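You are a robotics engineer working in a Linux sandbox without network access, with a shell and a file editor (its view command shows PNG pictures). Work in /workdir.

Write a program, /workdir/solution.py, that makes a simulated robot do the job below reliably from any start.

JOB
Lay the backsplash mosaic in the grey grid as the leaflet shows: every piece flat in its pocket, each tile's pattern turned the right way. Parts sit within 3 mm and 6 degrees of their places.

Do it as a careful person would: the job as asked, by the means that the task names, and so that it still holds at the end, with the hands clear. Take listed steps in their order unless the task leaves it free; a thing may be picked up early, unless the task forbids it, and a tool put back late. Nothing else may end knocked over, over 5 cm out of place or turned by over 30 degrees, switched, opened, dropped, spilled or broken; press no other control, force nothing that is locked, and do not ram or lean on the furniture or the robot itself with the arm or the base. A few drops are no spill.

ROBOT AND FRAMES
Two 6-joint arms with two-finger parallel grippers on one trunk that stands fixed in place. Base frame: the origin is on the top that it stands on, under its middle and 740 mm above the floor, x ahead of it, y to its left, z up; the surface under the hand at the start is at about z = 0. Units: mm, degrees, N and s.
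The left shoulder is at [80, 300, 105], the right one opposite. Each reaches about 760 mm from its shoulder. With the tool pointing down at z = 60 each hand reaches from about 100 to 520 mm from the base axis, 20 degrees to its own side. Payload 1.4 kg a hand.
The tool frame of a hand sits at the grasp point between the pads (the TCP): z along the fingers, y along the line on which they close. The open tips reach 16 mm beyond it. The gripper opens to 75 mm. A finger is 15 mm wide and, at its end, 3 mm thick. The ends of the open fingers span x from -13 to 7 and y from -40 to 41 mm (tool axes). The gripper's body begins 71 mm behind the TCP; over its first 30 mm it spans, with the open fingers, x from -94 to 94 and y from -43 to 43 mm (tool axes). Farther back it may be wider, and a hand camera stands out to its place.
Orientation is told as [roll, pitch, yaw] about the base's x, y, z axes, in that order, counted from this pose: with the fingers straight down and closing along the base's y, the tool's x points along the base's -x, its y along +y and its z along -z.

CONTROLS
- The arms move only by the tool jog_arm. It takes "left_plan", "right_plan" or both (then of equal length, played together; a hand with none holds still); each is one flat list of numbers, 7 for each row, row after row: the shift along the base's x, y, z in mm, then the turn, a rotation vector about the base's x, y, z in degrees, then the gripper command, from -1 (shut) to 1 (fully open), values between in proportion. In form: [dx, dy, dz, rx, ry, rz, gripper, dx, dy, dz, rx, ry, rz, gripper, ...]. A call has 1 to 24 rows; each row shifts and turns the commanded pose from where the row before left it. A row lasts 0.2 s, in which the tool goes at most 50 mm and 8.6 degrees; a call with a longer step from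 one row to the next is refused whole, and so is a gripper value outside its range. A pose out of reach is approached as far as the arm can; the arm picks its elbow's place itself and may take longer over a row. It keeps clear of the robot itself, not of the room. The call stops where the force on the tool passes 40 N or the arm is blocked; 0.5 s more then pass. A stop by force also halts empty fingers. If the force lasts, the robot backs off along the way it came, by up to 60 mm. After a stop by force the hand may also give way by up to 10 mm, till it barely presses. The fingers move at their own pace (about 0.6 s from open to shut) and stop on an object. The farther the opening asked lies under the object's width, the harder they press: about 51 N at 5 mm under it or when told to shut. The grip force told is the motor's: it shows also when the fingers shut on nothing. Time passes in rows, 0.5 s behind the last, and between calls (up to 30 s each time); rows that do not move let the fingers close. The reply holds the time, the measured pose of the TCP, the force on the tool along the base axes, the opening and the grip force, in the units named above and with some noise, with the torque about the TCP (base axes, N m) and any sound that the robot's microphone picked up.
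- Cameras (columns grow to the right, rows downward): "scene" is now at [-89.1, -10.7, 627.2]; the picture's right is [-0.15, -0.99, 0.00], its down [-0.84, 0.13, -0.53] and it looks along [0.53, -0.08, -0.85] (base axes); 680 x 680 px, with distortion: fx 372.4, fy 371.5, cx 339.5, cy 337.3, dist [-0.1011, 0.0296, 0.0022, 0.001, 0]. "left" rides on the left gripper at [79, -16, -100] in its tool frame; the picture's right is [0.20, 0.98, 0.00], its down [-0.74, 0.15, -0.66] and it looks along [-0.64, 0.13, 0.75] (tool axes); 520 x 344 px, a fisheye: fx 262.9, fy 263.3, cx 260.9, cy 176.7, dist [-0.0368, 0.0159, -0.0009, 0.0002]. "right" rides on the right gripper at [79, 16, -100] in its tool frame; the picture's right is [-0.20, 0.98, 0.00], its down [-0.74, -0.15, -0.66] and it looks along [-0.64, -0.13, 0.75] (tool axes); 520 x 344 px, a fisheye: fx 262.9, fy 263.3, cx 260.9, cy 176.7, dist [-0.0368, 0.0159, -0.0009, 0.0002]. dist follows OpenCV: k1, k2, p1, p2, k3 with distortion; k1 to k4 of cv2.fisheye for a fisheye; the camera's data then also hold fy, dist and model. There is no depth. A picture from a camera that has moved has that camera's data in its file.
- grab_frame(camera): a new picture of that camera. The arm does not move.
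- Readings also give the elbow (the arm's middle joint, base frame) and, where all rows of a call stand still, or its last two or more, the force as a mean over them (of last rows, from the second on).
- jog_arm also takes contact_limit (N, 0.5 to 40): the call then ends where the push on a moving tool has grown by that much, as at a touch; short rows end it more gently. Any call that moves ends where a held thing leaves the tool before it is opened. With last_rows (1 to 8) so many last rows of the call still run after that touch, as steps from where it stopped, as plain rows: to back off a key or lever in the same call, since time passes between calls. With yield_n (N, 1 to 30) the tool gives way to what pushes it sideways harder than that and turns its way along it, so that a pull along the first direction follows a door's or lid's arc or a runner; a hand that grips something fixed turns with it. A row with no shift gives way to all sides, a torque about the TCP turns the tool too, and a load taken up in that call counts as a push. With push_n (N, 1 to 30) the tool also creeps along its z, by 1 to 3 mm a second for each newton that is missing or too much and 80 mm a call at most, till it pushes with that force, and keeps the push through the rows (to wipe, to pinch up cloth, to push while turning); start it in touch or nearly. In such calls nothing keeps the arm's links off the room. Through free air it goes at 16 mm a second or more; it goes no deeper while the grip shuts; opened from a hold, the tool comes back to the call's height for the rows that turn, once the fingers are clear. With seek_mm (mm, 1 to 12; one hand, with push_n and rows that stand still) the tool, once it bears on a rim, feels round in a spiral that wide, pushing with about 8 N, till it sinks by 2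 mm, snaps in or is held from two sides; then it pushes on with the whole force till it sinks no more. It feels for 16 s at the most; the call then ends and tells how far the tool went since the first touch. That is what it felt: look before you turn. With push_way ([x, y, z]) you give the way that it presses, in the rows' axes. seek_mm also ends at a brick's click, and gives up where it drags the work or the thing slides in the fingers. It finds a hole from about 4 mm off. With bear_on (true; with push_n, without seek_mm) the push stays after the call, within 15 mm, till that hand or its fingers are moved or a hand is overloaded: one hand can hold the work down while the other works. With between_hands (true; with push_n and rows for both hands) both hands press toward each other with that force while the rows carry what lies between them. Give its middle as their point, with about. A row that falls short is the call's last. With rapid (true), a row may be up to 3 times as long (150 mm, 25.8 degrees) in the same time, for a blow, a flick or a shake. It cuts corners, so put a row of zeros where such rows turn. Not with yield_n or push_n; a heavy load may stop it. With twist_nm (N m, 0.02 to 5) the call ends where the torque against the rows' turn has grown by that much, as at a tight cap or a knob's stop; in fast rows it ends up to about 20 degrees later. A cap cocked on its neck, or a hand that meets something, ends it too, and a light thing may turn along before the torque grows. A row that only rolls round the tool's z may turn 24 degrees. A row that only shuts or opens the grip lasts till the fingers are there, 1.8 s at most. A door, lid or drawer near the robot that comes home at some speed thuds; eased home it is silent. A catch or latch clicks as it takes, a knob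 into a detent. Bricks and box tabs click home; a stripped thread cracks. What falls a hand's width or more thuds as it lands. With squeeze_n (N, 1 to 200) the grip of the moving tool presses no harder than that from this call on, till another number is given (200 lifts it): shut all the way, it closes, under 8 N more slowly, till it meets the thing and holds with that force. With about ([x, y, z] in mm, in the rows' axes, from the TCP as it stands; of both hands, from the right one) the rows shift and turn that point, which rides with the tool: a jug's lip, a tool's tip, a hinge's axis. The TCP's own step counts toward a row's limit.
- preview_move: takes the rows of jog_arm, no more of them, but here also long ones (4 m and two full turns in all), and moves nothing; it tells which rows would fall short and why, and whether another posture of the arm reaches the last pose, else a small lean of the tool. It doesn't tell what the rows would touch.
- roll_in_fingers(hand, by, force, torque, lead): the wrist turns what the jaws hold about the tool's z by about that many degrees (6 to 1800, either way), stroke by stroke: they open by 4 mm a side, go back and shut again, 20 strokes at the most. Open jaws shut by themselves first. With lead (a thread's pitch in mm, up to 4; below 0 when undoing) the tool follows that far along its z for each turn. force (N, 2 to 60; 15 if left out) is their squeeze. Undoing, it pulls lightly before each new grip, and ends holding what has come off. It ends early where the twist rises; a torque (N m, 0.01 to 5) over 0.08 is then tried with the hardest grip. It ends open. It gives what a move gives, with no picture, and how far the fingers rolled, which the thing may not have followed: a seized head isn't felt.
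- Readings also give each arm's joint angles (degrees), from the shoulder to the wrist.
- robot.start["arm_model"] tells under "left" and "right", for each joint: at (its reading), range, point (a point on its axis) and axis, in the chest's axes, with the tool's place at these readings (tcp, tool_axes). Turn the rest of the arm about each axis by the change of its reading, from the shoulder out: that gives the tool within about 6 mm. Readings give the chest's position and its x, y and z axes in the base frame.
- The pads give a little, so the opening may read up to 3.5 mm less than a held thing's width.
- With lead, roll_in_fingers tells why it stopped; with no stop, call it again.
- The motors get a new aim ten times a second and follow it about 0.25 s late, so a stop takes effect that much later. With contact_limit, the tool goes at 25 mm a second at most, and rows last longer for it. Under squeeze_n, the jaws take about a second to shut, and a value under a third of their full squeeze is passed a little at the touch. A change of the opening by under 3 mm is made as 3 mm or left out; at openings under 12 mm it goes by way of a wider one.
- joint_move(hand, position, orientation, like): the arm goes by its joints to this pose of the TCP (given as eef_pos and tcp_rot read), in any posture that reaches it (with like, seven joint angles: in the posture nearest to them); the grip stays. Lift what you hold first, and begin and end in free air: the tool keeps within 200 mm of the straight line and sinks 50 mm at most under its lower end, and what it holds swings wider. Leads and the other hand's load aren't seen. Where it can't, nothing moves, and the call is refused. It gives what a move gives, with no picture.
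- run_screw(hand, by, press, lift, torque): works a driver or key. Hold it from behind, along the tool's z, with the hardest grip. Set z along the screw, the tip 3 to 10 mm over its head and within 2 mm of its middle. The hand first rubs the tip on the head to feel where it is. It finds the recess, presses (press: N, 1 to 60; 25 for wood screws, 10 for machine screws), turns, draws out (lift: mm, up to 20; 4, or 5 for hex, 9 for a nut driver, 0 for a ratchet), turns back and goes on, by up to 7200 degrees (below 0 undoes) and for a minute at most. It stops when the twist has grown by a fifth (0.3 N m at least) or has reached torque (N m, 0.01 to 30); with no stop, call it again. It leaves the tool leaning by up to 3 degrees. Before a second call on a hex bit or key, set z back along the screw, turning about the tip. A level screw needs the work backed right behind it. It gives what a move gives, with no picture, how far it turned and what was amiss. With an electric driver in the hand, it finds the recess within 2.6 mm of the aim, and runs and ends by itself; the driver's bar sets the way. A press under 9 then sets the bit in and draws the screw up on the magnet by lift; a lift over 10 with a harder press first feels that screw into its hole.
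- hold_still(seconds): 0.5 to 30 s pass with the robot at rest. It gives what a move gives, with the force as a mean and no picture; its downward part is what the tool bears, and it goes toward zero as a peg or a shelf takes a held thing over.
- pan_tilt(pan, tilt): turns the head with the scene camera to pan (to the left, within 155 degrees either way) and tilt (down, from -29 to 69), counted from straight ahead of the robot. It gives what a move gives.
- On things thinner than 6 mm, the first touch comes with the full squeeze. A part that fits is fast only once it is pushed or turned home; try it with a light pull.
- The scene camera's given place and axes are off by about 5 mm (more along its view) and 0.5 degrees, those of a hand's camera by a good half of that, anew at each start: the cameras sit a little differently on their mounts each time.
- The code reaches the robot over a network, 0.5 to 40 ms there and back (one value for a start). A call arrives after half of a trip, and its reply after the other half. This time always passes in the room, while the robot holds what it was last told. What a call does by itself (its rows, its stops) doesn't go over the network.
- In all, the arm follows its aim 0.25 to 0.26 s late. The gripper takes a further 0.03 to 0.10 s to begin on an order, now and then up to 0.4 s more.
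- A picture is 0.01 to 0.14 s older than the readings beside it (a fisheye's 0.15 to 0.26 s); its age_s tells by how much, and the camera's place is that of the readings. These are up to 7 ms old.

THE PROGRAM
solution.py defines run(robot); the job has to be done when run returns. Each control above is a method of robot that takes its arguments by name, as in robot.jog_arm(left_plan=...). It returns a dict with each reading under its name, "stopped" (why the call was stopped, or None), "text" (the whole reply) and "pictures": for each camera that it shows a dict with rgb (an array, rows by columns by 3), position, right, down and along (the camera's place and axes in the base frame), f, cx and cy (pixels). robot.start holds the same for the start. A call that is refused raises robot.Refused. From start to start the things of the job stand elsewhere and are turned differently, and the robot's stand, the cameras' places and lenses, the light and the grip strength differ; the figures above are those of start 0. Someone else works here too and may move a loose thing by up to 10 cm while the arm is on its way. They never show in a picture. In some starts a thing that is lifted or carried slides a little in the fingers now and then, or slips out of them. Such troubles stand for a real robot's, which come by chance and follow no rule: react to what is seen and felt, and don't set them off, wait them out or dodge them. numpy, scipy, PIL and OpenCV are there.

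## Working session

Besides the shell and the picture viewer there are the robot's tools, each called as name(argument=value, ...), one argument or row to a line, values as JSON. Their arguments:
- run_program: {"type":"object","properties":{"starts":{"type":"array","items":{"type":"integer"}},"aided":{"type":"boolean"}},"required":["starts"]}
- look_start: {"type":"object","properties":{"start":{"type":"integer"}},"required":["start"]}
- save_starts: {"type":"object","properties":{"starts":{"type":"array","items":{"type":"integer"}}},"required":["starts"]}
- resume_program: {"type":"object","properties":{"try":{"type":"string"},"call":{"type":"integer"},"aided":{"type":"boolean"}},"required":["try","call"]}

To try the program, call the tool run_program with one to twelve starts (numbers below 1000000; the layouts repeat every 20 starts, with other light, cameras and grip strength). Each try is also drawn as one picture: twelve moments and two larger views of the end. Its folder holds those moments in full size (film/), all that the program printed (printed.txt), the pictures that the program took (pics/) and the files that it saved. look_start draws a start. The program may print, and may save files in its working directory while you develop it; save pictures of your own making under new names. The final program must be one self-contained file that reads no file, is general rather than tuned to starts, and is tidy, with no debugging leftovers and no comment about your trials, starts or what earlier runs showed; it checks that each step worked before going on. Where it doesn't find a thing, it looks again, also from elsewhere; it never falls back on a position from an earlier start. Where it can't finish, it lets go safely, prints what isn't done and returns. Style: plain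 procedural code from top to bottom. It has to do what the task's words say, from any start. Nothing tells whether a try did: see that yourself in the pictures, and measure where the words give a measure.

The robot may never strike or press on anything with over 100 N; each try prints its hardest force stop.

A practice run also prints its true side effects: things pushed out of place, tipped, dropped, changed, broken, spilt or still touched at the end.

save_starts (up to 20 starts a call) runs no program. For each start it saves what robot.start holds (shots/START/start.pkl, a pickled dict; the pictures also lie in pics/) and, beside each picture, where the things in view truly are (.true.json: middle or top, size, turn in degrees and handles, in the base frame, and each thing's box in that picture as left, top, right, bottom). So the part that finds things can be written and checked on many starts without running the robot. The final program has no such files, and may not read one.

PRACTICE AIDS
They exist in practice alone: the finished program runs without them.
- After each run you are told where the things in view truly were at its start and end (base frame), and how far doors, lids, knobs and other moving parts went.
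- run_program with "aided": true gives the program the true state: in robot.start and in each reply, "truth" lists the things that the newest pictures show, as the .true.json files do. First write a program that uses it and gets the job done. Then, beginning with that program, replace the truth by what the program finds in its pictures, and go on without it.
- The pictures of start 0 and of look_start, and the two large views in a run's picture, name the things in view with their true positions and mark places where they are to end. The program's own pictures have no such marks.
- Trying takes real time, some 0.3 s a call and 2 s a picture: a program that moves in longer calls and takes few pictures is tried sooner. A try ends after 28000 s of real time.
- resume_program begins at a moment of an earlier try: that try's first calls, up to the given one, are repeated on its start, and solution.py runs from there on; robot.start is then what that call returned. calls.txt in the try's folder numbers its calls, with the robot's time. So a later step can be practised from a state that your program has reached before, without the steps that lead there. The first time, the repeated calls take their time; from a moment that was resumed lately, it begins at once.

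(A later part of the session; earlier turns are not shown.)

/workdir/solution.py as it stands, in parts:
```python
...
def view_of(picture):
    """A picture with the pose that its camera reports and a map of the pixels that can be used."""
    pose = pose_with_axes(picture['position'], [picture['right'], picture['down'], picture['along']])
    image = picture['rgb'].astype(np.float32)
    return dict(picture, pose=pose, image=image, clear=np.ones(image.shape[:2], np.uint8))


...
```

```bash
cd /workdir && sed -n 1200,1580p solution.py
```

```text
            poses = [pointing_down(place, yaw, -20) for yaw in range(-90, 91, 30)]
            pose = min(poses, key=lambda pose: strain(job, arm, pose, OPEN))
            if strain(job, arm, pose, OPEN) < 12 and move(job, arm, pose, OPEN, 2):
                yield look(job, arm)


def find_grid(job):
    """Find the grid and the leaflet that leans behind it."""
    for view in head_views(job):
        for score, pose in search(view, 'grid', np.array([300, 0, FLOOR]), 300)[:1]:
            fit = align_things([view], [dict(kind='grid', pose=pose)], [0], pose[:3, 3],
                               spread(8, 8, 8, 0.3, 0.3, 3), (5, 3, 2, 2))
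            if score < 0.6 or not fit or fit['share'] < 0.6:
                continue
            # The camera's place is least sure along its view; the grid's known height settles it.
            seen, along = fit['motion'] @ pose, view['pose'][:3, 2]
            grid = level_pose(seen[:3, 3] + along * (FLOOR - seen[2, 3]) / along[2], yaw_of(seen))
            view['pose'], leaflets = grid @ inverse(seen) @ view['pose'], []
            for y in range(-120, 121, 40):
                foot = grid @ pose_of((BOARD_OUTSIDE[0] + 18, y, LEAFLET_FOOT - FLOOR), (0, -LEAFLET_TILT, 0))
                guess = foot @ pose_of((LEAFLET[0], 0, 0))
                fit = align_things([view], [dict(kind='leaflet', pose=guess)], [0], guess[:3, 3],
                                   spread(20, 30, 0.1, 0.1, 0.1, 2), (14, 8, 4, 3, 2))
                leaflets += [(fit['share'], fit['motion'] @ guess)] if fit else []
            share, leaflet = max(leaflets, key=lambda match: match[0], default=(0, None))
            if share > 0.3:
                job['things'] = [dict(kind='grid', pose=grid), dict(kind='leaflet', pose=leaflet)]
                return True
    return False


def spot_pieces(job, view):
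    """What may be missing pieces in this picture, as (score, piece)."""
    grid, leaflet = job['things'][:2]
    eye, found = view['pose'][:3, 3], []
    for kind in (kind for kind in SIZE if missing(job, kind)):
        top = (BOARD if kind == 'corner' else STAND) + SIZE[kind][2] - FLOOR
        for centre in ((x, y, top) for x in (-150, 30, 210) for y in range(-450, 451, 180)):
            for score, pose in search(view, kind, apply(grid['pose'], centre), 92):
                place = apply(inverse(grid['pose']), pose[:3, 3])
                doubts = sum(k == kind and np.linalg.norm(p - pose[:2, 3]) < 20 for k, p in job['doubts'])
                doubts += trace(eye, unit(pose[None, :3, 3] - eye), [leaflet])[0][0] == 0
                doubts += np.sum(np.abs(place[:2]) - BOARD_OUTSIDE > (40, 0))
                if kind == 'corner' and np.max(np.abs(place[:2]) - BOARD_OUTSIDE) > 2:
                    pose[:3, 3] += (pose[:3, 3] - eye) * BOARD / (eye[2] - pose[2, 3])
                piece = dict(kind=kind, pose=pose, pocket=None, tried=[], examined=False, rolled=False, top=np.zeros(3))
                found.append((score - 0.1 * doubts, piece))
    return found


def collect(job, found, needed):
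    """Take on the best of these as the missing pieces, unless their place is taken."""
    for score, piece in sorted(found, key=lambda match: -match[0]):
        clash = any(overlap(piece, p) > (0.3 if not p['pocket'] or COLOUR[p['kind']] == COLOUR[piece['kind']] else 0.9)
                    for p in pieces(job))
        if score > needed and missing(job, piece['kind']) and not clash:
            job['things'].append(piece)


def survey(job, kinds):
    """Look for the missing pieces of these kinds: with the head's camera, then with those of the hands."""
    found = []
    for views in (head_views, hand_views):
        for view in views(job):
            found += spot_pieces(job, view)
            collect(job, found, 0.68)
            if not any(missing(job, kind) for kind in kinds):
                return
    # Only when everything has been looked at is a poor likeness worth a closer look.
    if ready_arms(job):
        collect(job, [match for match in found if upright(match[1]['kind']) in kinds], 0.55)


def refine(views, things, kind, pose, covariance, reaches=()):
    """Align a piece among these things from this pose on. Gives its pose and the share of its edges that were found."""
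    if kind in CORNERS:
        return align_corner(views, things, kind, pose, covariance)
    fit = align_things(views, things + [dict(kind=kind, pose=pose)], [len(things)], pose[:3, 3], covariance, reaches)
    return (fit['motion'] @ pose, fit['share']) if fit else (pose, 0)


def put_on_ground(view, things, kind, pose, height):
    """A piece's distance is the least sure part of its pose: if it lies about level on something, that settles it.

    In doubt, it is still at the height at which it was last seen.
    """
    eye, choices = view['pose'][:3, 3], []
    for level in (0, BOARD, FLOOR, STAND):
        lift = level + SIZE[kind][2] - pose[2, 3]
        flat = level_pose(pose[:3, 3] + (pose[:3, 3] - eye) * lift / (pose[2, 3] - eye[2]), yaw_of(pose))
        under = np.median(heights_under(apply(flat, footprint(kind)), things))
        if abs(under - (BOARD if level == STAND else level)) < 1:
            choices.append((abs(lift) + 0.4 * abs(flat[2, 3] - height), abs(lift), level, flat))
    _, lift, _, flat = min(choices, default=(0, np.inf, 0, None))
    if lift > 7 or tilt_of(pose) > 6:
        return pose, 0
    return refine([view], things, kind, flat, spread(2, 2, 0.7 if kind in TILES else 0.2, 0.3, 0.3, 2), (3, 2, 2))


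def is_twin(job, piece, pose):
    """Whether what lies at this pose is not this piece, but another one of its colour."""
    return any(overlap(dict(piece, pose=pose), other) > 0.7 for other in others(job, piece)
               if COLOUR[other['kind']] == COLOUR[piece['kind']])


def candidates_in(job, view, piece):
    """The likeliest level poses of a piece in a picture of the hand, at or near where it was last seen."""
    place = piece['pose'][:3, 3]
    matches = [(score - 0.001 * np.linalg.norm(pose[:3, 3] - place), pose)
               for score, pose in search(view, piece['kind'], place, 115) if not is_twin(job, piece, pose)]
    return sorted(matches, key=lambda match: -match[0])[:3]


def mistaken(view, kind, pose):
    """Whether the picture shows that what was taken for a strip of one length is something else."""
    return kind in STRIPS and (strip_brightness(view, kind, pose) < 0.08 or strip_faults(view, kind, pose) >= 1)


def locate(job, view, piece):
    """Find a piece that lies level in a picture of the hand."""
    kind, things = piece['kind'], others(job, piece)
    for score, guess in candidates_in(job, view, piece):
        free, free_share = refine([view], things, kind, guess, spread(6, 6, 6, 1.5, 1.5, 8), (10, 6, 4, 3, 2, 2))
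        pose, share = put_on_ground(view, things, kind, free, piece['pose'][2, 3])
        # Far from the grid the arm's own height is unsure, and a tile is large enough to tell its distance.
        if kind in TILES and tilt_of(free) < 3 and free_share > share + 0.15:
            pose, share = free, free_share
        if score > 0.4 and share > max(0.6, free_share - 0.15, 1.25 - score) and not mistaken(view, kind, pose):
            piece['pose'] = turned_towards(pose, piece['pose'], SYMMETRY[kind])
            return True
    return False


def look_round(job, arm, place, count):
    """Pictures of a place from up to so many sides."""
    here, stations = tool_pose(arm), []
    for turn in (0, 50, -50, 100, -100, 150, -150):
        yaw = np.degrees(np.arctan2(-here[0, 1], here[1, 1])) + turn
        options = []
        for back, lean in product((0, 40), (0, -15, 15, -30, 30)):
            pose = pointing_down((place[0] - back, place[1], max(66, place[2] + 34)), yaw, lean)
            if len(stations) < count and intrusion(job, pose, OPEN) < -8 and foot_room(arm, pose) > 8:
                options.append((back / 10 + abs(lean) / 10 + strain(job, arm, pose, OPEN), pose))
        cost, pose = min(options, key=lambda option: option[0], default=(np.inf, None))
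        if cost < 18:
            stations.append((turn, pose))
    if stations:
        make_room(job, arm)
        rise(job, arm, max(64, place[2] + 30))
    return [look(job, arm) for _, pose in sorted(stations) if move(job, arm, pose, OPEN, 2)]


def corner_fits(views, things, was, pose):
    """Fits of a corner piece that stands or lies on its side, level or tilted. The unlikelier ones are marked down."""
    ground = np.median(heights_under(apply(pose, footprint('corner')), things))
    for kind, turn in (('corner', 0), ('toppled', 0), ('toppled', 90)):
        doubt = 0.17 * (kind == 'toppled' != was)
        flat = level_pose(np.r_[pose[:2, 3], ground + SIZE[kind][2]], yaw_of(pose) + turn)
        flat, share = refine(views, things, kind, flat, spread(3.5, 3.5, 0.3 if ground == FLOOR else 1.5, 0.1, 0.1, 12))
        yield share - doubt, kind, flat
        for guess in (flat, pose @ level_pose((0, 0, 0), turn)):
            tilted, share = refine(views, things, kind, guess, spread(2.5, 2.5, 2.5, 13, 13, 6))
            yield share - doubt - (0.06 if ground > BOARD else 0.15), kind, tilted


def strip_fits(views, things, kind, pose):
    """Fits of a strip that lies flat or tilted to a side. The latter are marked down."""
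    for roll in (0, -14, 14):
        guess, axes = pose @ pose_of(turn=(roll, 0, 0)), np.kron(np.eye(2), pose[:3, :3])
        covariance = axes @ spread(1.5, 1.5, 1.5, 6 if roll else 1.5, 1.5, 1) @ axes.T
        fitted, share = refine(views, things, kind, guess, covariance, (3, 2, 2))
        yield share - 0.1 * (roll != 0), fitted


def best_fit(views, things, kind, pose):
    """Fit a piece that may lie anyhow near this pose. Gives how well it fits, its kind and its pose."""
    if kind in CORNERS:
        return max(corner_fits(views, things, kind, pose), key=lambda fit: fit[0])
    if kind in STRIPS:
        pose, score = find_strip(views, things, kind, pose)
        share, pose = max(strip_fits(views, things, kind, pose), key=lambda fit: fit[0])
        return min(score + 0.3, share + 0.2), kind, pose
    changes, fits = np.diag([4, 4, 7, 14, 14, 6]), []
    for change in np.vstack([np.zeros(6), changes, -changes]):
        guess = pose @ pose_of(change[:3], change[3:])
        fitted, share = refine(views, things, kind, guess, spread(4, 4, 4, 7, 7, 6), (7, 5, 3, 2, 2))
        fits.append((share, kind, fitted))
        if share > 0.85:
            break
    return max(fits, key=lambda fit: fit[0])


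def sightings(job, views, piece):
    """Likely poses of a piece, best first. Where two pictures show it, the lines of sight tell its height."""
    seen = [(score, pose, view['pose'][:3, 3]) for view in views for score, pose in candidates_in(job, view, piece)[:2]]
    found = [(score, pose) for score, pose, _ in seen if score > 0.4]
    for (score, pose, eye), (other_score, other, other_eye) in combinations(sorted(seen, key=lambda s: -s[0]), 2):
        rays = np.c_[pose[:3, 3] - eye, other_eye - other[:3, 3]]
        lengths = np.linalg.lstsq(rays, other_eye - eye, rcond=None)[0]
        place, gap = eye + lengths[0] * rays[:, 0], other_eye - eye - rays @ lengths
        if np.linalg.norm(gap) < 5 and 5 < place[2] < 65:
            found.append((score + 0.4 * other_score, level_pose(place + gap / 2, yaw_of(pose))))
    poses = []
    for _, pose in sorted(found, key=lambda match: -match[0]):
        if all(np.abs(difference(pose, turned_towards(p, pose, SYMMETRY[piece['kind']]))).max() > 5 for p in poses):
            poses.append(pose)
    return poses[:4]


def top_first(job, piece, pose):
    """A toppled piece's new pose, with x pointing to its top. A piece tips over the way it moves, or off the board."""
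    grid = job['things'][0]['pose']
    place, inner = apply(inverse(grid), pose[:3, 3])[:2], np.array(BOARD_OUTSIDE) - 10
    way = grid[:3, :2] @ (place - np.clip(place, -inner, inner))
    if piece['kind'] == 'toppled' and piece['examined']:
        way = piece['pose'][:3, 0]
    elif not way.any():
        way = (pose - piece['pose'])[:3, 3]
    return pose @ level_pose((0, 0, 0), 180 * (pose[:3, 0] @ way < 0))


def effort(arm, place):
    return np.linalg.norm(arm['points'][0] - place) + 0.3 * np.linalg.norm(tool_pose(arm)[:3, 3] - place)


def examine(job, piece):
    """Look at a piece from several sides and find how it lies. It is forgotten if it isn't found there or nearby."""
    things = others(job, piece)
    for arm in sorted(ready_arms(job), key=lambda arm: effort(arm, piece['pose'][:3, 3])):
        for _ in range(3):
            place = raised(piece['pose'], 12 * (piece['kind'] in STRIPS))[:3, 3]
            views = look_round(job, arm, place, 5 if piece['kind'] in CORNERS else 3)
            if len(views) < 2:
                break
            share, kind, pose = best_fit(views, things, piece['kind'], piece['pose'])
            good = 1.1 if kind in CORNERS else 0.75
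            guesses = sightings(job, views, piece) if share < good and kind not in STRIPS else []
            trials = [(views, guess, 0.03) for guess in guesses]
            # Far from the grid the pictures may disagree, so that one alone tells more.
            trials += [([view], piece['pose'], 0.2) for view in views if kind in TILES and not view['located']]
            for pictures, guess, doubt in trials:
                if share < good:
                    fit = best_fit(pictures, things, piece['kind'], guess)
                    if fit[0] > share + doubt and not is_twin(job, piece, fit[2]):
                        share, kind, pose = fit
            moved = np.linalg.norm((pose - piece['pose'])[:2, 3])
            if share < 0.45:
                break
            piece.update(kind=kind, pose=top_first(job, piece, pose) if kind == 'toppled' else pose, examined=True)
            if moved < 30:
                if share > 0.6:
                    return True
                break
    give_up_on(job, piece)
    return False


# ---------------------------------------------------------------- choosing piece, arm and grip

def wide(job, kind, tool):
    """The opening at which the fingers leave a piece in full view, or less if the leaflet is too near this grip."""
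    gaps = np.linspace(62 if kind in CORNERS else OPEN, SIZE[kind][1] + 14, 4)
    bearable = max(-3, intrusion(job, raised(tool, 14), gaps[-1]) + 1)
    return next(gap for gap in gaps if intrusion(job, raised(tool, 14), gap) <= bearable)


def grip_of(kind, yaw, lean):
    """The tool's pose in a piece's frame. The tips take only its top; a strip's end comes to lie under the camera."""
    depth = (4.0 if kind in TILES else 7.5) - 3.2 * abs(np.sin(np.radians(lean)))
    along = 60 - SIZE[kind][0] / 2 if kind in STRIPS else 0
    return pointing_down(apply(level_pose((0, 0, -depth), yaw), (along, 0, 0)), yaw, lean) @ pose_of(-np.array(TIP))


def tool_on(piece, grip):
    """The tool's pose for a grip. It doesn't follow the sideways tilt of a narrow piece, which the pads will right."""
    tool = piece['pose'] @ grip
    roll = 0 if piece['kind'] in TILES else np.degrees(np.arcsin(tool[2, 1]))
    return motion_about(apply(tool, TIP), np.r_[0, 0, 0, roll * unit(np.cross((0, 0, 1), tool[:3, 1]))]) @ tool


def finger_room(tool, least, most, things):
    """The least height of the fingers above these things while they move between two openings."""
    points = [(x, side * (gap / 2 + out), z) for side in (-1, 1) for gap in np.linspace(least, most, 4)
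              for back, thick, z in ((-8, 4.5, 16), (-15, 6, 6)) for x in np.linspace(back, 7, 5) for out in (1, thick)]
    points = apply(tool, points)
    return np.min(points[:, 2] - heights_under(points, things))


def approach(job, piece, grip):
    """How the fingers get at a piece between its neighbours: the cost, the opening and the tool's pose."""
    width, things, tool = SIZE[piece['kind']][1], others(job, piece), tool_on(piece, grip)
    options = []
    for air in (14, 8, 4):
        lift = max(0, 0.5 - finger_room(tool, width, width + air + 2, things))
        cost = 0.5 * (14 - air) + 2 * lift if lift < (1.5 if piece['kind'] in TILES else 4.6) else np.inf
        options.append((cost, width + air, raised(tool, lift)))
    return min(options, key=lambda option: option[0])


def release_height(job, piece, tool):
    """How far above this pose the tool has to stay for its fingers to open clear of the neighbours."""
    width = SIZE[piece['kind']][1]
    return max(0, 1 - finger_room(tool, width, width + 8, others(job, piece)))


def grip_costs(job, thing, picking):
    """The cost of each grip (arm, lean, yaw) on a loose piece, or on one at the place where it is let go."""
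    kind, costs = thing['kind'], {}
    for yaw, lean in product((0, 90, 180, 270), (0, -7, 7, -14, 14, -22, 22, -30, 30, -38, 38)):
        if SYMMETRY[kind] == 180 and yaw % 180 or kind not in CORNERS and abs(lean) > 30:
            continue
        grip = grip_of(kind, yaw, lean)
        extra, _, tool = approach(job, thing, grip)
        if not picking:
            tool = thing['pose'] @ grip
            extra = 0.3 * release_height(job, thing, tool)
        opening = wide(job, kind, tool)
        for arm in ready_arms(job):
            cost = extra + (lean / 10) ** 2 + 0.2 * (OPEN - opening)
            for height, gap in ((0, SIZE[kind][1] + 14), (14, opening), (HOVER, opening)):
                cost += 0.7 * strain(job, arm, raised(tool, height), gap) if cost < np.inf else 0
            if cost < np.inf:
                costs[arm['name'], lean, yaw] = cost
    return costs


def make_plan(job, cost, piece, key, end, target=None, spot=None):
    """A plan to take a piece with a grip (arm, lean, yaw) to a target in the grid or to a free spot.

    The tool ends at the given pose. What has been tried before is less promising.
    """
    name, lean, yaw = key
    return dict(cost=cost + 3 * len(piece['tried']) + 6 * piece['tried'].count((name, yaw)), piece=piece,
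                key=(name, yaw), grip=grip_of(piece['kind'], yaw, lean), end=end, target=target, spot=spot, rolls=False,
                arm=next(arm for arm in job['arms'] if arm['name'] == name))


def direct_plans(job, pocket):
    """Ways to fill a pocket, with the piece that suits it when all of its kind are shared out."""
    kind = pocket['kind']
    candidates = [piece for piece in loose(job) if piece['kind'] == kind]
    pockets = [pocket] + [p for p in job['pockets'] if p['kind'] == kind and not p['piece'] and p is not pocket]
    picks = [grip_costs(job, piece, True) for piece in candidates]
    drops = [grip_costs(job, p, False) for p in pockets]

    def pairings(pick, drop):
        return [(a + b, key, end[2] - key[2]) for (key, a), (end, b) in product(pick.items(), drop.items())
                if key[:2] == end[:2] and (end[2] - key[2]) % SYMMETRY[kind] == 0]

    table = [[pairings(pick, drop) for pick in picks] for drop in drops]
    costs = np.array([[min(min(ways)[0], 200) if ways else 300 for ways in row] for row in table])
    plans = []
    for index, piece in enumerate(candidates):
        rest = np.delete(costs[1:], index, axis=1)
        for cost, key, turn in table[0][index]:
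            target = pocket['pose'] @ level_pose((0, 0, 0), turn)
            plans.append(make_plan(job, cost + rest[linear_sum_assignment(rest)].sum(), piece, key,
                                   target @ grip_of(kind, key[2], key[1]), target=target))
    return plans


def free_spots(job, piece):
    """The nearest free places where a piece of this size has lain; for a corner piece also the middle row of tiles."""
    kind, rest = upright(piece['kind']), others(job, piece)[2:]
    spots = [dict(spot, kind=kind) for spot in job['spots']
             if SIZE[spot['kind']] == SIZE[kind] and not any(overlap(spot, other) for other in rest)]
    spots.sort(key=lambda spot: np.linalg.norm((spot['pose'] - piece['pose'])[:2, 3]))
    tiles = [pocket['pose'] for pocket in job['pockets'][4:8] if pocket['piece'] and kind == 'corner']
    return spots[:4 - len(tiles)] + [dict(kind=kind, pose=raised(tile, SIZE[kind][2])) for tile in tiles]


def tipping(costs):
    """Those of the grips on a toppled piece with which the hand leans far over its top."""
    return {key: cost for key, cost in costs.items() if grip_of('toppled', key[2], key[1])[0, 2] < -0.3}


def relay_plans(job, piece):
    """Ways to set a piece down at a free spot.

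    A toppled piece is taken with the hand leaning over its top and let go with it leaning the other way, so that it
    tips upright. Where the hand can't lean so, the piece is first laid down turned another way.
```

```bash
cd /workdir && sed -n 1580,1960p solution.py
```

```text
    tips upright. Where the hand can't lean so, the piece is first laid down turned another way.
    """
    picks, ways, toppled = grip_costs(job, piece, True), [], piece['kind'] == 'toppled'
    for spot in free_spots(job, piece):
        pairs = product((tipping(picks) if toppled else picks).items(), grip_costs(job, spot, False).items())
        ways += [(a + b, key, spot, end) for (key, a), (end, b) in pairs
                 if end[0] == key[0] and (abs(end[1] - key[1]) >= 60 if toppled else end[1] == key[1])]
        for turn in (0, 90, 180, 270) if toppled else ():
            turned = spot['pose'] @ level_pose((0, 0, SIZE['toppled'][2] - SIZE['corner'][2]), turn)
            lying = dict(kind='toppled', pose=turned)
            drops = grip_costs(job, lying, False)
            onward = 25 + min(tipping(drops).values(), default=np.inf)
            ways += [(picks[key] + drops[key] + onward, key, lying, key) for key in drops if key in picks]
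    return [make_plan(job, cost, piece, key, spot['pose'] @ grip_of(spot['kind'], yaw, lean), spot=spot)
            for cost, key, spot, (_, lean, yaw) in ways if cost < np.inf]


def roll_plans(job, piece):
    """Ways to set a strip that lies on its side down on the laid tiles, leaning so far that it tips upright."""
    kind, level, plans = piece['kind'], FLOOR + SIZE[TILES[0]][2], []
    picks, side = grip_costs(job, piece, True), np.sign(piece['top'] @ piece['pose'][:3, 1])
    # These places keep the strip's edge out of the joints between the tiles.
    for x, y, yaw in [*product((-52, 0, 52), (-26, 26), (0, 180)), *product((-52, 0, 52), (0,), (90, 270))]:
        pose = job['things'][0]['pose'] @ level_pose((x, y, level + SIZE[kind][2] - FLOOR), yaw)
        if heights_under(apply(pose, filled(corners_of(kind), 24)), others(job, piece)).max() > level + 1:
            continue
        for key, way in product((key for key in picks if abs(key[1]) < 20), (-1, 1)):
            grip = grip_of(kind, key[2], key[1])
            end = standing_on(dict(piece, grip=grip), pose @ pose_of(turn=(60 * way, 0, 0)) @ grip, level)
            plan = make_plan(job, picks[key] + 30 * (way == -side), piece, key, end, spot=dict(kind=kind, pose=pose))
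            for height in (0, HOVER):
                plan['cost'] += strain(job, plan['arm'], raised(end, height), SIZE[kind][1] + 8)
            plans += [dict(plan, rolls=True)] if plan['cost'] < 120 else []
    return plans


def allowed(job, arm, poses):
    """Ask the robot whether the arm can come down to these poses without meeting itself."""
    make_room(job, arm)
    for pose in poses:
        above, down = solve(arm, raised(pose, HOVER)), solve(arm, pose)
        keys = list(np.linspace(arm['aim'], above, 13)[1:]) + [down]
        try:
            text = job['robot'].preview_move(**rows_through(arm, keys)[0])['text']
        except job['robot'].Refused:
            return False
        if 'fall short' in text:
            return False
    return True


def plans_by_rank(job, pocket, candidates):
    """Lists of plans for these pieces: to right a rolled strip, to fill the pocket, and to set a piece down anew."""
    for piece in candidates:
        if piece['rolled']:
            yield roll_plans(job, piece)
    yield [plan for plan in direct_plans(job, pocket) if any(plan['piece'] is piece for piece in candidates)]
    for piece in candidates:
        yield relay_plans(job, piece)


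def choose_plan(job, pocket):
    """The best thing to do next for a pocket, or None. Pieces that lie in the grid or on others are taken first."""
    def in_the_way(piece):
        return in_grid(job, piece) or any(overlap(piece, p) > 0.1 for p in loose(job) if p is not piece)

    candidates = [piece for piece in loose(job) if overlap(piece, pocket) > 0.1]
    candidates = candidates or list(filter(in_the_way, loose(job, pocket['kind']))) or loose(job, pocket['kind'])
    for plans in plans_by_rank(job, pocket, candidates):
        for plan in sorted(plans, key=lambda plan: plan['cost'])[:20]:
            if allowed(job, plan['arm'], (approach(job, plan['piece'], plan['grip'])[2], plan['end'])):
                return plan
    return None


# ---------------------------------------------------------------- handling a piece

def holds(arm, piece):
    return -3.8 < arm['gap'] - SIZE[piece['kind']][1] < 1


def standing_on(piece, tool, level):
    """This pose of the tool, raised or lowered so that its load comes down to this level."""
    return raised(tool, level - lowest(piece, tool))


def vantage(job, arm, kind, tool, height):
    """A pose above a grip from which the camera, which sits off to one side, sees both sides of the piece alike."""
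    aside, half = arm['mount'][1, 3], SIZE[kind][1] / 2 - 8
    above, gap = raised(tool, height), wide(job, kind, tool)
    shifted = above @ pose_of((0, np.clip(aside, -half, half) - aside, 0))
    return shifted if strain(job, arm, shifted, gap) < strain(job, arm, above, gap) + 6 else above


def notice_roll(job, arm, piece):
    """Whether the strip between the fingers turns out to lie on its side, which makes it a millimetre narrower.

    Its top then most likely faces away from the higher ground that it rolled off.
    """
    if piece['rolled'] or piece['kind'] not in STRIPS or not -3 < arm['gap'] - SIZE[piece['kind']][1] < -1.35:
        return False
    stands = [dict(spot, pose=raised(spot['pose'], -SIZE[spot['kind']][2])) for spot in job['spots']]
    beside = [apply(piece['pose'], footprint(piece['kind']) + (0, 20 * side, 0)) for side in (-1, 1)]
    right, left = (heights_under(points, others(job, piece) + stands).mean() for points in beside)
    piece.update(rolled=True, top=5 * piece['top'] + (right - left) * piece['pose'][:3, 1])
    return True


def pick(job, arm, piece, grip):
    """Take a piece and lift it. False if it wasn't where it was thought to be, or didn't come along."""
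    kind, was, things = piece['kind'], piece['pose'], others(job, piece)
    tool = tool_on(piece, grip)
    rise(job, arm, CARRY + 25)
    anchor(job, arm)
    if not move(job, arm, vantage(job, arm, kind, tool, max(HOVER, CARRY + 30 - tool[2, 3])), wide(job, kind, tool), 1):
        return False
    if not piece['examined'] or not (kind in CORNERS or in_grid(job, piece) or tilt_of(was) > 3):
        if not locate(job, look(job, arm), piece) and not piece['examined']:
            return False
    change = difference(piece['pose'], was)
    cost, _, tool = approach(job, piece, grip)
    cost += strain(job, arm, tool, SIZE[kind][1] + 14)
    if np.linalg.norm(change[:2]) > 25 or abs(change[5]) > 25 or cost == np.inf:
        return False
    gap = wide(job, kind, tool)
    height = 14 + max(0, -finger_room(tool, SIZE[kind][1], gap + 24, things) - 9)
    if not move(job, arm, vantage(job, arm, kind, tool, height), gap, 2):
        return False
    doubt = 0.3 if piece['examined'] and in_grid(job, piece) else 1
    covariance = doubt ** 2 * spread(2, 2, 1 if kind in TILES else 0.2, 0.5, 0.5, 2)
    pose, share = refine([look(job, arm)], things, kind, piece['pose'], covariance, (6 * doubt + 0.5, 3, 2, 2))
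    if share < (0.3 if kind in STRIPS and piece['examined'] else 0.5):
        return False
    piece['pose'] = pose
    cost, opening, tool = approach(job, piece, grip)
    if cost == np.inf or not (move(job, arm, raised(tool, 13), opening) and settle(job, arm, tool, 0.6)):
        return False
    set_fingers(job, arm, 0)
    if not holds(arm, piece) or notice_roll(job, arm, piece):
        set_fingers(job, arm, opening)
        return False
    if not piece['tried'] and not in_grid(job, piece) and tilt_of(pose) < 3:
        job['spots'].append(dict(kind=kind, pose=level_pose(pose[:3, 3], yaw_of(pose))))
    # The pads centre and square the piece; along them it stays as it lay.
    off = difference(inverse(tool_pose(arm)) @ pose, inverse(grip))
    in_hand = motion_about(inverse(grip)[:3, 3], off * (1, 0, 1, 0, 1, 0)) @ inverse(grip)
    arm['held'], piece['grip'], piece['taken'], piece['source'] = piece, inverse(in_hand), inverse(in_hand), pose
    return move(job, arm, standing_on(piece, tool_pose(arm), max(CARRY, pose[2, 3] + 3)))


def see_in_hand(job, arm, view, anew=False):
    """Measure how the held piece sits between the fingers. False if it is gone or can't be made out.

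    Anew, it is also looked for where it would be after sliding.
    """
    piece, tool = arm['held'], tool_pose(arm)
    if not holds(arm, piece):
        return False
    kind, was, about_tips = piece['kind'], inverse(piece['taken']), np.eye(6)
    about_tips[:3, 3:] = np.radians(np.cross(np.eye(3), was[:3, 3] - TIP)).T
    axes = np.kron(np.eye(2), tool[:3, :3]) @ about_tips

    def fit(slide, sigmas, reaches):
        guess = tool @ motion_about(np.array(TIP), np.array([slide[0], 0, slide[1], 0, slide[2], 0])) @ was
        guess = slid_to_end(view, kind, guess, 10 if anew else 4) if kind in STRIPS else guess
        pose, share = refine([view], others(job, piece), kind, guess, axes @ sigmas @ axes.T, reaches)
        return slid_to_end(view, kind, pose, 4) if kind in STRIPS else pose, share

    if kind in CORNERS:
        # Little shows of a black piece between black fingers, so only a clearly better fit counts.
        pose, share = fit((0, 0, 0), spread(1.5, 0.3, 0.2, 0.5, 1, 0.3), ()) if anew else (None, 0)
        if share > 0.55 and share > fit((0, 0, 0), spread(0.2, 0.3, 0.2, 0.5, 1, 0.3), ())[1] + 0.1:
            piece['pose'], piece['grip'] = pose, inverse(pose) @ tool
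        return True
    depth = (1.2 if anew else 0.6) if kind in TILES else 0.2
    pose, share = fit((0, 0, 0), spread(1.5, 0.3, depth, 0.5, 1, 0.3), (6, 4, 2, 2))
    if anew and share < 0.75:
        slides = product((0, -6, 6), (0, 4), (0, -12, 12))
        fits = [fit(slide, spread(3, 0.3, 2, 0.5, 6, 0.3), (8, 6, 4, 2, 2)) for slide in slides]
        pose, share = max(fits + [(pose, share + 0.15)], key=lambda fitted: fitted[1])
    # A share of nought means that no edge stands out against this background, which tells nothing new.
    seen = share > (0.55 if kind in TILES else 0.4)
    if seen:
        piece['pose'], piece['grip'] = pose, inverse(pose) @ tool
        piece['taken'] = piece['grip'] if anew else piece['taken']
    return seen or share == 0


def miss_of(kind, pose, target):
    """How far a piece's lower corners lie from their places in the pocket: along it, across it and above it."""
    return apply(inverse(target) @ turned_towards(pose, target, SYMMETRY[kind]), corners_of(kind)) - corners_of(kind)


def play_used(kind, pose, target):
    """The share of the pocket's play that a piece at this pose takes up."""
    play = (1.4, 1.4) if kind in TILES else (1.4, 2.2) if kind in STRIPS else (2.2, 2.2)
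    return np.max(np.abs(miss_of(kind, pose, target)[:, :2]) / play)


def lower(job, arm, target):
    """Bring the held piece down to just over its pocket, steering by the camera. False if that couldn't be done."""
    piece = arm['held']
    kind = piece['kind']
    above = raised(target @ piece['grip'], max(15, SIZE[kind][2] + 2))
    if not (move(job, arm, above, rest=2) and see_in_hand(job, arm, look(job, arm))):
        return False
    for attempt in range(6):
        height = max(5, release_height(job, piece, target @ piece['grip']))
        if not settle(job, arm, raised(target @ piece['grip'], height), 0.45 if kind in TILES else 0.55):
            return False
        view = look(job, arm)
        if not (see_in_hand(job, arm, view) and view['located']):
            return False
        if play_used(kind, piece['pose'], target) < 0.5 + 0.07 * attempt:
            return True
        # Down here, between its neighbours, a piece has no room for a large correction.
        if np.abs(miss_of(kind, piece['pose'], target)[:, :2]).max() > 3:
            return False
    return False


def let_go(job, arm, air):
    piece, arm['held'] = arm['held'], None
    set_fingers(job, arm, SIZE[piece['kind']][1] + air)


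def place(job, arm, target):
    """Carry the held piece over its pocket, lower it and let go. False if that couldn't be done."""
    piece = arm['held']
    for attempt in range(3):
        rise(job, arm, standing_on(piece, tool_pose(arm), CARRY)[2, 3])
        if attempt:
            anchor(job, arm)
        if not (holds(arm, piece) and move(job, arm, standing_on(piece, target @ piece['grip'], CARRY), rest=2)):
            return False
        seen = see_in_hand(job, arm, look(job, arm), True)
        if seen and strain(job, arm, target @ piece['grip'], arm['gap']) < np.inf and lower(job, arm, target):
            let_go(job, arm, 4)
            piece['pose'] = target
            return True
    return False


def set_down(job, arm, tool, spot, clearance=1):
    """Set the held piece down with this pose of the tool, so that it comes to lie as the spot tells."""
    piece = arm['held']
    ground = apply(spot['pose'], corners_of(spot['kind']))[:, 2].min()
    levels = (CARRY + 10, CARRY + 10, ground + 10, ground + clearance)
    for pose, level in zip((tool_pose(arm), tool, tool, tool), levels):
        if not (holds(arm, piece) and move(job, arm, standing_on(piece, pose, level), rest=2)):
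            break
        if level == ground + 10:
            look(job, arm)
    if holds(arm, piece):
        let_go(job, arm, 8)
        turn = yaw_of(inverse(spot['pose']) @ piece['pose'])
        piece.update(kind=spot['kind'], pose=spot['pose'] @ level_pose((0, 0, 0), turn))


def roll_over(job, arm, plan):
    """Set the held strip down on its edge, and draw the lower finger out from under it as it tips over."""
    piece = arm['held']
    set_down(job, arm, plan['end'], plan['spot'], -1)
    if not arm['held']:
        # Should it fall back on its side, its top faces the way the fingers point.
        piece.update(rolled=False, top=plan['end'][:3, 2])
        move(job, arm, tool_pose(arm) @ pose_of((0, 0, -25)), rest=1)


def carry_out(job, plan):
    """Move a piece as planned. However that goes, the hand ends empty, and the piece's pose is the best guess."""
    arm, piece = plan['arm'], plan['piece']
    picked = pick(job, arm, piece, plan['grip'])
    if picked and plan['rolls']:
        roll_over(job, arm, plan)
    elif picked and plan['spot']:
        set_down(job, arm, plan['end'], plan['spot'])
    elif picked:
        place(job, arm, plan['target'])
    if arm['held'] and holds(arm, piece):
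        set_down(job, arm, piece['source'] @ piece['grip'], dict(kind=piece['kind'], pose=piece['source']))
    if arm['held']:
        arm['held'] = None
        piece['pose'] = level_pose(np.r_[piece['pose'][:2, 3], STAND + SIZE[piece['kind']][2]], yaw_of(piece['pose']))
    piece['tried'].append(plan['key'])


def lies_in(piece, pocket):
    """Whether a piece lies flat in a pocket, turned the right way."""
    poses = pocket['kind'], piece['pose'], pocket['pose']
    heights = miss_of(*poses)[:, 2]
    flat = max(np.ptp(heights), *np.abs(heights)) < (3.2 if pocket['kind'] in STRIPS else 2.5)
    return piece['kind'] == pocket['kind'] and flat and play_used(*poses) < 1.6


def rub_home(job, plan, radius):
    """Press the fingertips on a tile that rides on a rib, and slide it in circles until it drops in."""
    arm, grip, target = plan['arm'], plan['grip'], plan['target']
    touch = target @ pose_of(-apply(grip, TIP) * (0, 0, 1) + (0, 0, 6.5 * np.hypot(grip[2, 0], grip[2, 1]))) @ grip
    off = (plan['piece']['pose'] - target)[:3, 3]
    make_room(job, arm)
    if not (move(job, arm, raised(touch, 30), 22) and move(job, arm, raised(pose_of(off) @ touch, 7), rest=2)):
        return
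    angles = np.arctan2(-off[1], -off[0]) + np.linspace(0, 4 * np.pi, 17)
    radii, heights = radius * np.minimum(np.linspace(2, 0, 17), 1), np.linspace(off[2] - 2, -1.5, 17)
    shifts = [off + (0, 0, 2), off, off - (0, 0, 2), (0, 0, off[2] - 2)]
    shifts += zip(radii * np.cos(angles), radii * np.sin(angles), heights)
    aims = [solve(arm, pose_of(shift) @ touch, arm['q']) for shift in shifts]
    if all(aim is not None for aim in aims):
        jog(job, arm, [aim + 0.5 * arm['bias'] for aim in aims], 1)


def fill(job, pocket):
    """One attempt to fill a pocket."""
    kind = pocket['kind']
    if missing(job, kind):
        survey(job, [kind])
    # From afar, a corner piece that stands can't be told from one that lies on its side.
    for piece in loose(job, kind):
        if kind in CORNERS and not piece['examined']:
            examine(job, piece)
    plan = choose_plan(job, pocket)
    if plan:
        carry_out(job, plan)
        pocket['plan'] = pocket['plan'] if plan['spot'] else plan
    for piece in [plan['piece']] if plan else loose(job, kind):
        for radius in (5, 6.5, 8, None):
            if not examine(job, piece):
                break
            if lies_in(piece, pocket):
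                flat = level_pose(np.r_[piece['pose'][:2, 3], pocket['pose'][2, 3]], yaw_of(piece['pose']))
                piece['pose'], piece['pocket'], pocket['piece'] = flat, pocket, piece
                return
            if not (radius and kind in TILES and pocket['plan'] and play_used(kind, piece['pose'], pocket['pose']) < 6):
                break
            rub_home(job, dict(pocket['plan'], piece=piece), radius)


def verify(job):
    """Look the mosaic over, and strike off the pieces that don't lie in their pockets after all."""
    views = [look(job, arm) for arm in ready_arms(job) for _ in tour(job, arm, 3)]
    for pocket in (pocket for pocket in job['pockets'] if pocket['piece']):
        piece = pocket['piece']
        pose, share = refine(views, others(job, piece), piece['kind'], piece['pose'],
                             spread(2, 2, 2, 3, 3, 3), (4, 3, 2, 2))
        if share < 0.7 or not lies_in(dict(piece, pose=pose), pocket):
            piece['pocket'] = pocket['piece'] = None
            if examine(job, piece) and lies_in(piece, pocket):
                piece['pocket'], pocket['piece'] = pocket, piece


def run(robot):
    job = dict(robot=robot, arms=[make_arm(robot.start, name) for name in ('left', 'right')],
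               things=[], doubts=[], spots=[])
    if not find_grid(job):
        print('Not done: the grid was not found.')
        return
    grid = job['things'][0]['pose']
    job['pockets'] = [dict(kind=kind, name=f'{kind} piece at ({x}, {y})', piece=None, plan=None,
                           pose=grid @ level_pose((x, y, SIZE[kind][2]), yaw))
                      for step in STEPS for kind, x, y, yaw in step]
    survey(job, SIZE)
    for arm in job['arms']:
        arm['ready'] = calibrate(job, arm) or calibrate(job, arm)
    attempts = 0
    for _ in range(2):
        for pocket in job['pockets']:
            for _ in range(9):
                if not pocket['piece'] and attempts < 60:
                    attempts += 1
                    fill(job, pocket)
        verify(job)
        if all(pocket['piece'] for pocket in job['pockets']):
            break
    make_room(job, None)
    for pocket in job['pockets']:
        if not pocket['piece']:
            print(f"Not done: the {pocket['name']} of the grid isn't laid.")
```

```bash
cd /workdir && grep -n "trial" src/*.py; grep -n -A8 "^def take_picture" src/*.py
```

```text
src/c_arm.py:432:    trials = []
src/c_arm.py:434:        trial, left = dict(arm), shots[first:] + shots[:first]
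src/c_arm.py:436:            view, trial['q'], trial['play'] = shot
src/c_arm.py:438:            if any(shot is other for other in left) and recalibrate(job, trial, view, 0.8):
src/c_arm.py:440:        trials.append((len(left), first, trial))
src/c_arm.py:443:    unmatched, _, trial = min(trials)
src/c_arm.py:444:    arm.update(trial, q=arm['q'], play=arm['play'])
src/c_arm.py:445:    print('calibrated', arm['name'], [t[0] for t in trials], len(shots), difference(arm['mount'], nominal))  # DEBUG
src/d_job.py:314:            trials = [(views, guess, 0.03) for guess in guesses]
src/d_job.py:316:            trials += [([view], piece['pose'], 0.2) for view in views if kind in TILES and not view['located']]
src/d_job.py:317:            for pictures, guess, doubt in trials:
src/c_arm.py:352:def take_picture(job, camera):
src/c_arm.py-353-    reply = job['robot'].grab_frame(camera=camera)
src/c_arm.py-354-    view = view_of(reply['pictures'][camera])
src/c_arm.py-355-    view['truth'] = job['truth'] = reply.get('truth')  # DEBUG
src/c_arm.py-356-    job['shots'] = view['number'] = job.get('shots', 0) + 1  # DEBUG
src/c_arm.py-357-    return view
src/c_arm.py-358-
src/c_arm.py-359-
src/c_arm.py-360-def landmarks(job):
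```

```bash
cd /workdir && sed -i '432,445{s/\btrials\b/outcomes/g;s/\btrial\b/fitted/g}' src/c_arm.py && sed -i '314,317s/\btrials\b/seeds/g' src/d_job.py && python3 - <<'E'
p='src/c_arm.py'
s=open(p).read()
old="""    reply = job['robot'].grab_frame(camera=camera)
    view = view_of(reply['pictures'][camera])
    view['truth'] = job['truth'] = reply.get('truth')  # DEBUG
    job['shots'] = view['number'] = job.get('shots', 0) + 1  # DEBUG
    return view
"""
new="""    reply = job['robot'].grab_frame(camera=camera)
    job['truth'], job['shots'] = reply.get('truth'), job.get('shots', 0) + 1  # DEBUG
    reply['pictures'][camera].update(truth=job['truth'], number=job['shots'])  # DEBUG
    return view_of(reply['pictures'][camera])
"""
assert old in s
open(p,'w').write(s.replace(old,new))
E
python3 dev/build.py clean && python3 dev/names.py | tail -2 && awk 'length>120' solution.py | wc -l && grep -n -A4 "^def take_picture" solution.py && sed -n '/^def calibrate/,/^# ---/p' solution.py && grep -n "seeds" solution.py && cp solution.py keep/clean_027.py
```

```text
undefined set()
unused {'run'}
0
1038:def take_picture(job, camera):
1039-    reply = job['robot'].grab_frame(camera=camera)
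1040-    return view_of(reply['pictures'][camera])
1041-
1042-
def calibrate(job, arm):
    """Look at the grid from several sides; find the camera's place on the hand and the arm's errors."""
    shots = [(take_picture(job, arm['name']), arm['q'], arm['play']) for _ in tour(job, arm, 6)]
    if len(shots) < 3:
        return False
    view, q, _ = shots[0]
    nominal = inverse(chain(arm, q)[0]) @ view['pose']
    steady = dict(view, image=np.median([shot[0]['image'] for shot in shots], axis=0))
    mounts = (find_mount(picture, nominal) for picture in [steady] + [shot[0] for shot in shots])
    arm['mount'] = next((mount for mount in mounts if mount is not None), nominal)
    # A view that was matched wrongly makes the others fail, so each is tried as the first.
    outcomes = []
    for first in range(len(shots)):
        fitted, left = dict(arm), shots[first:] + shots[:first]
        for shot in left * 2:
            view, fitted['q'], fitted['play'] = shot
            mask_hand(view, arm['mount'], OPEN)
            if any(shot is other for other in left) and recalibrate(job, fitted, view, 0.8):
                left = [other for other in left if other is not shot]
        outcomes.append((len(left), first, fitted))
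        if not left:
            break
    unmatched, _, fitted = min(outcomes)
    arm.update(fitted, q=arm['q'], play=arm['play'])
    return len(shots) - unmatched >= 3


# ---------------------------------------------------------------- finding the things
1436:            seeds = [(views, guess, 0.03) for guess in guesses]
1438:            seeds += [([view], piece['pose'], 0.2) for view in views if kind in TILES and not view['located']]
1439:            for pictures, guess, doubt in seeds:
```

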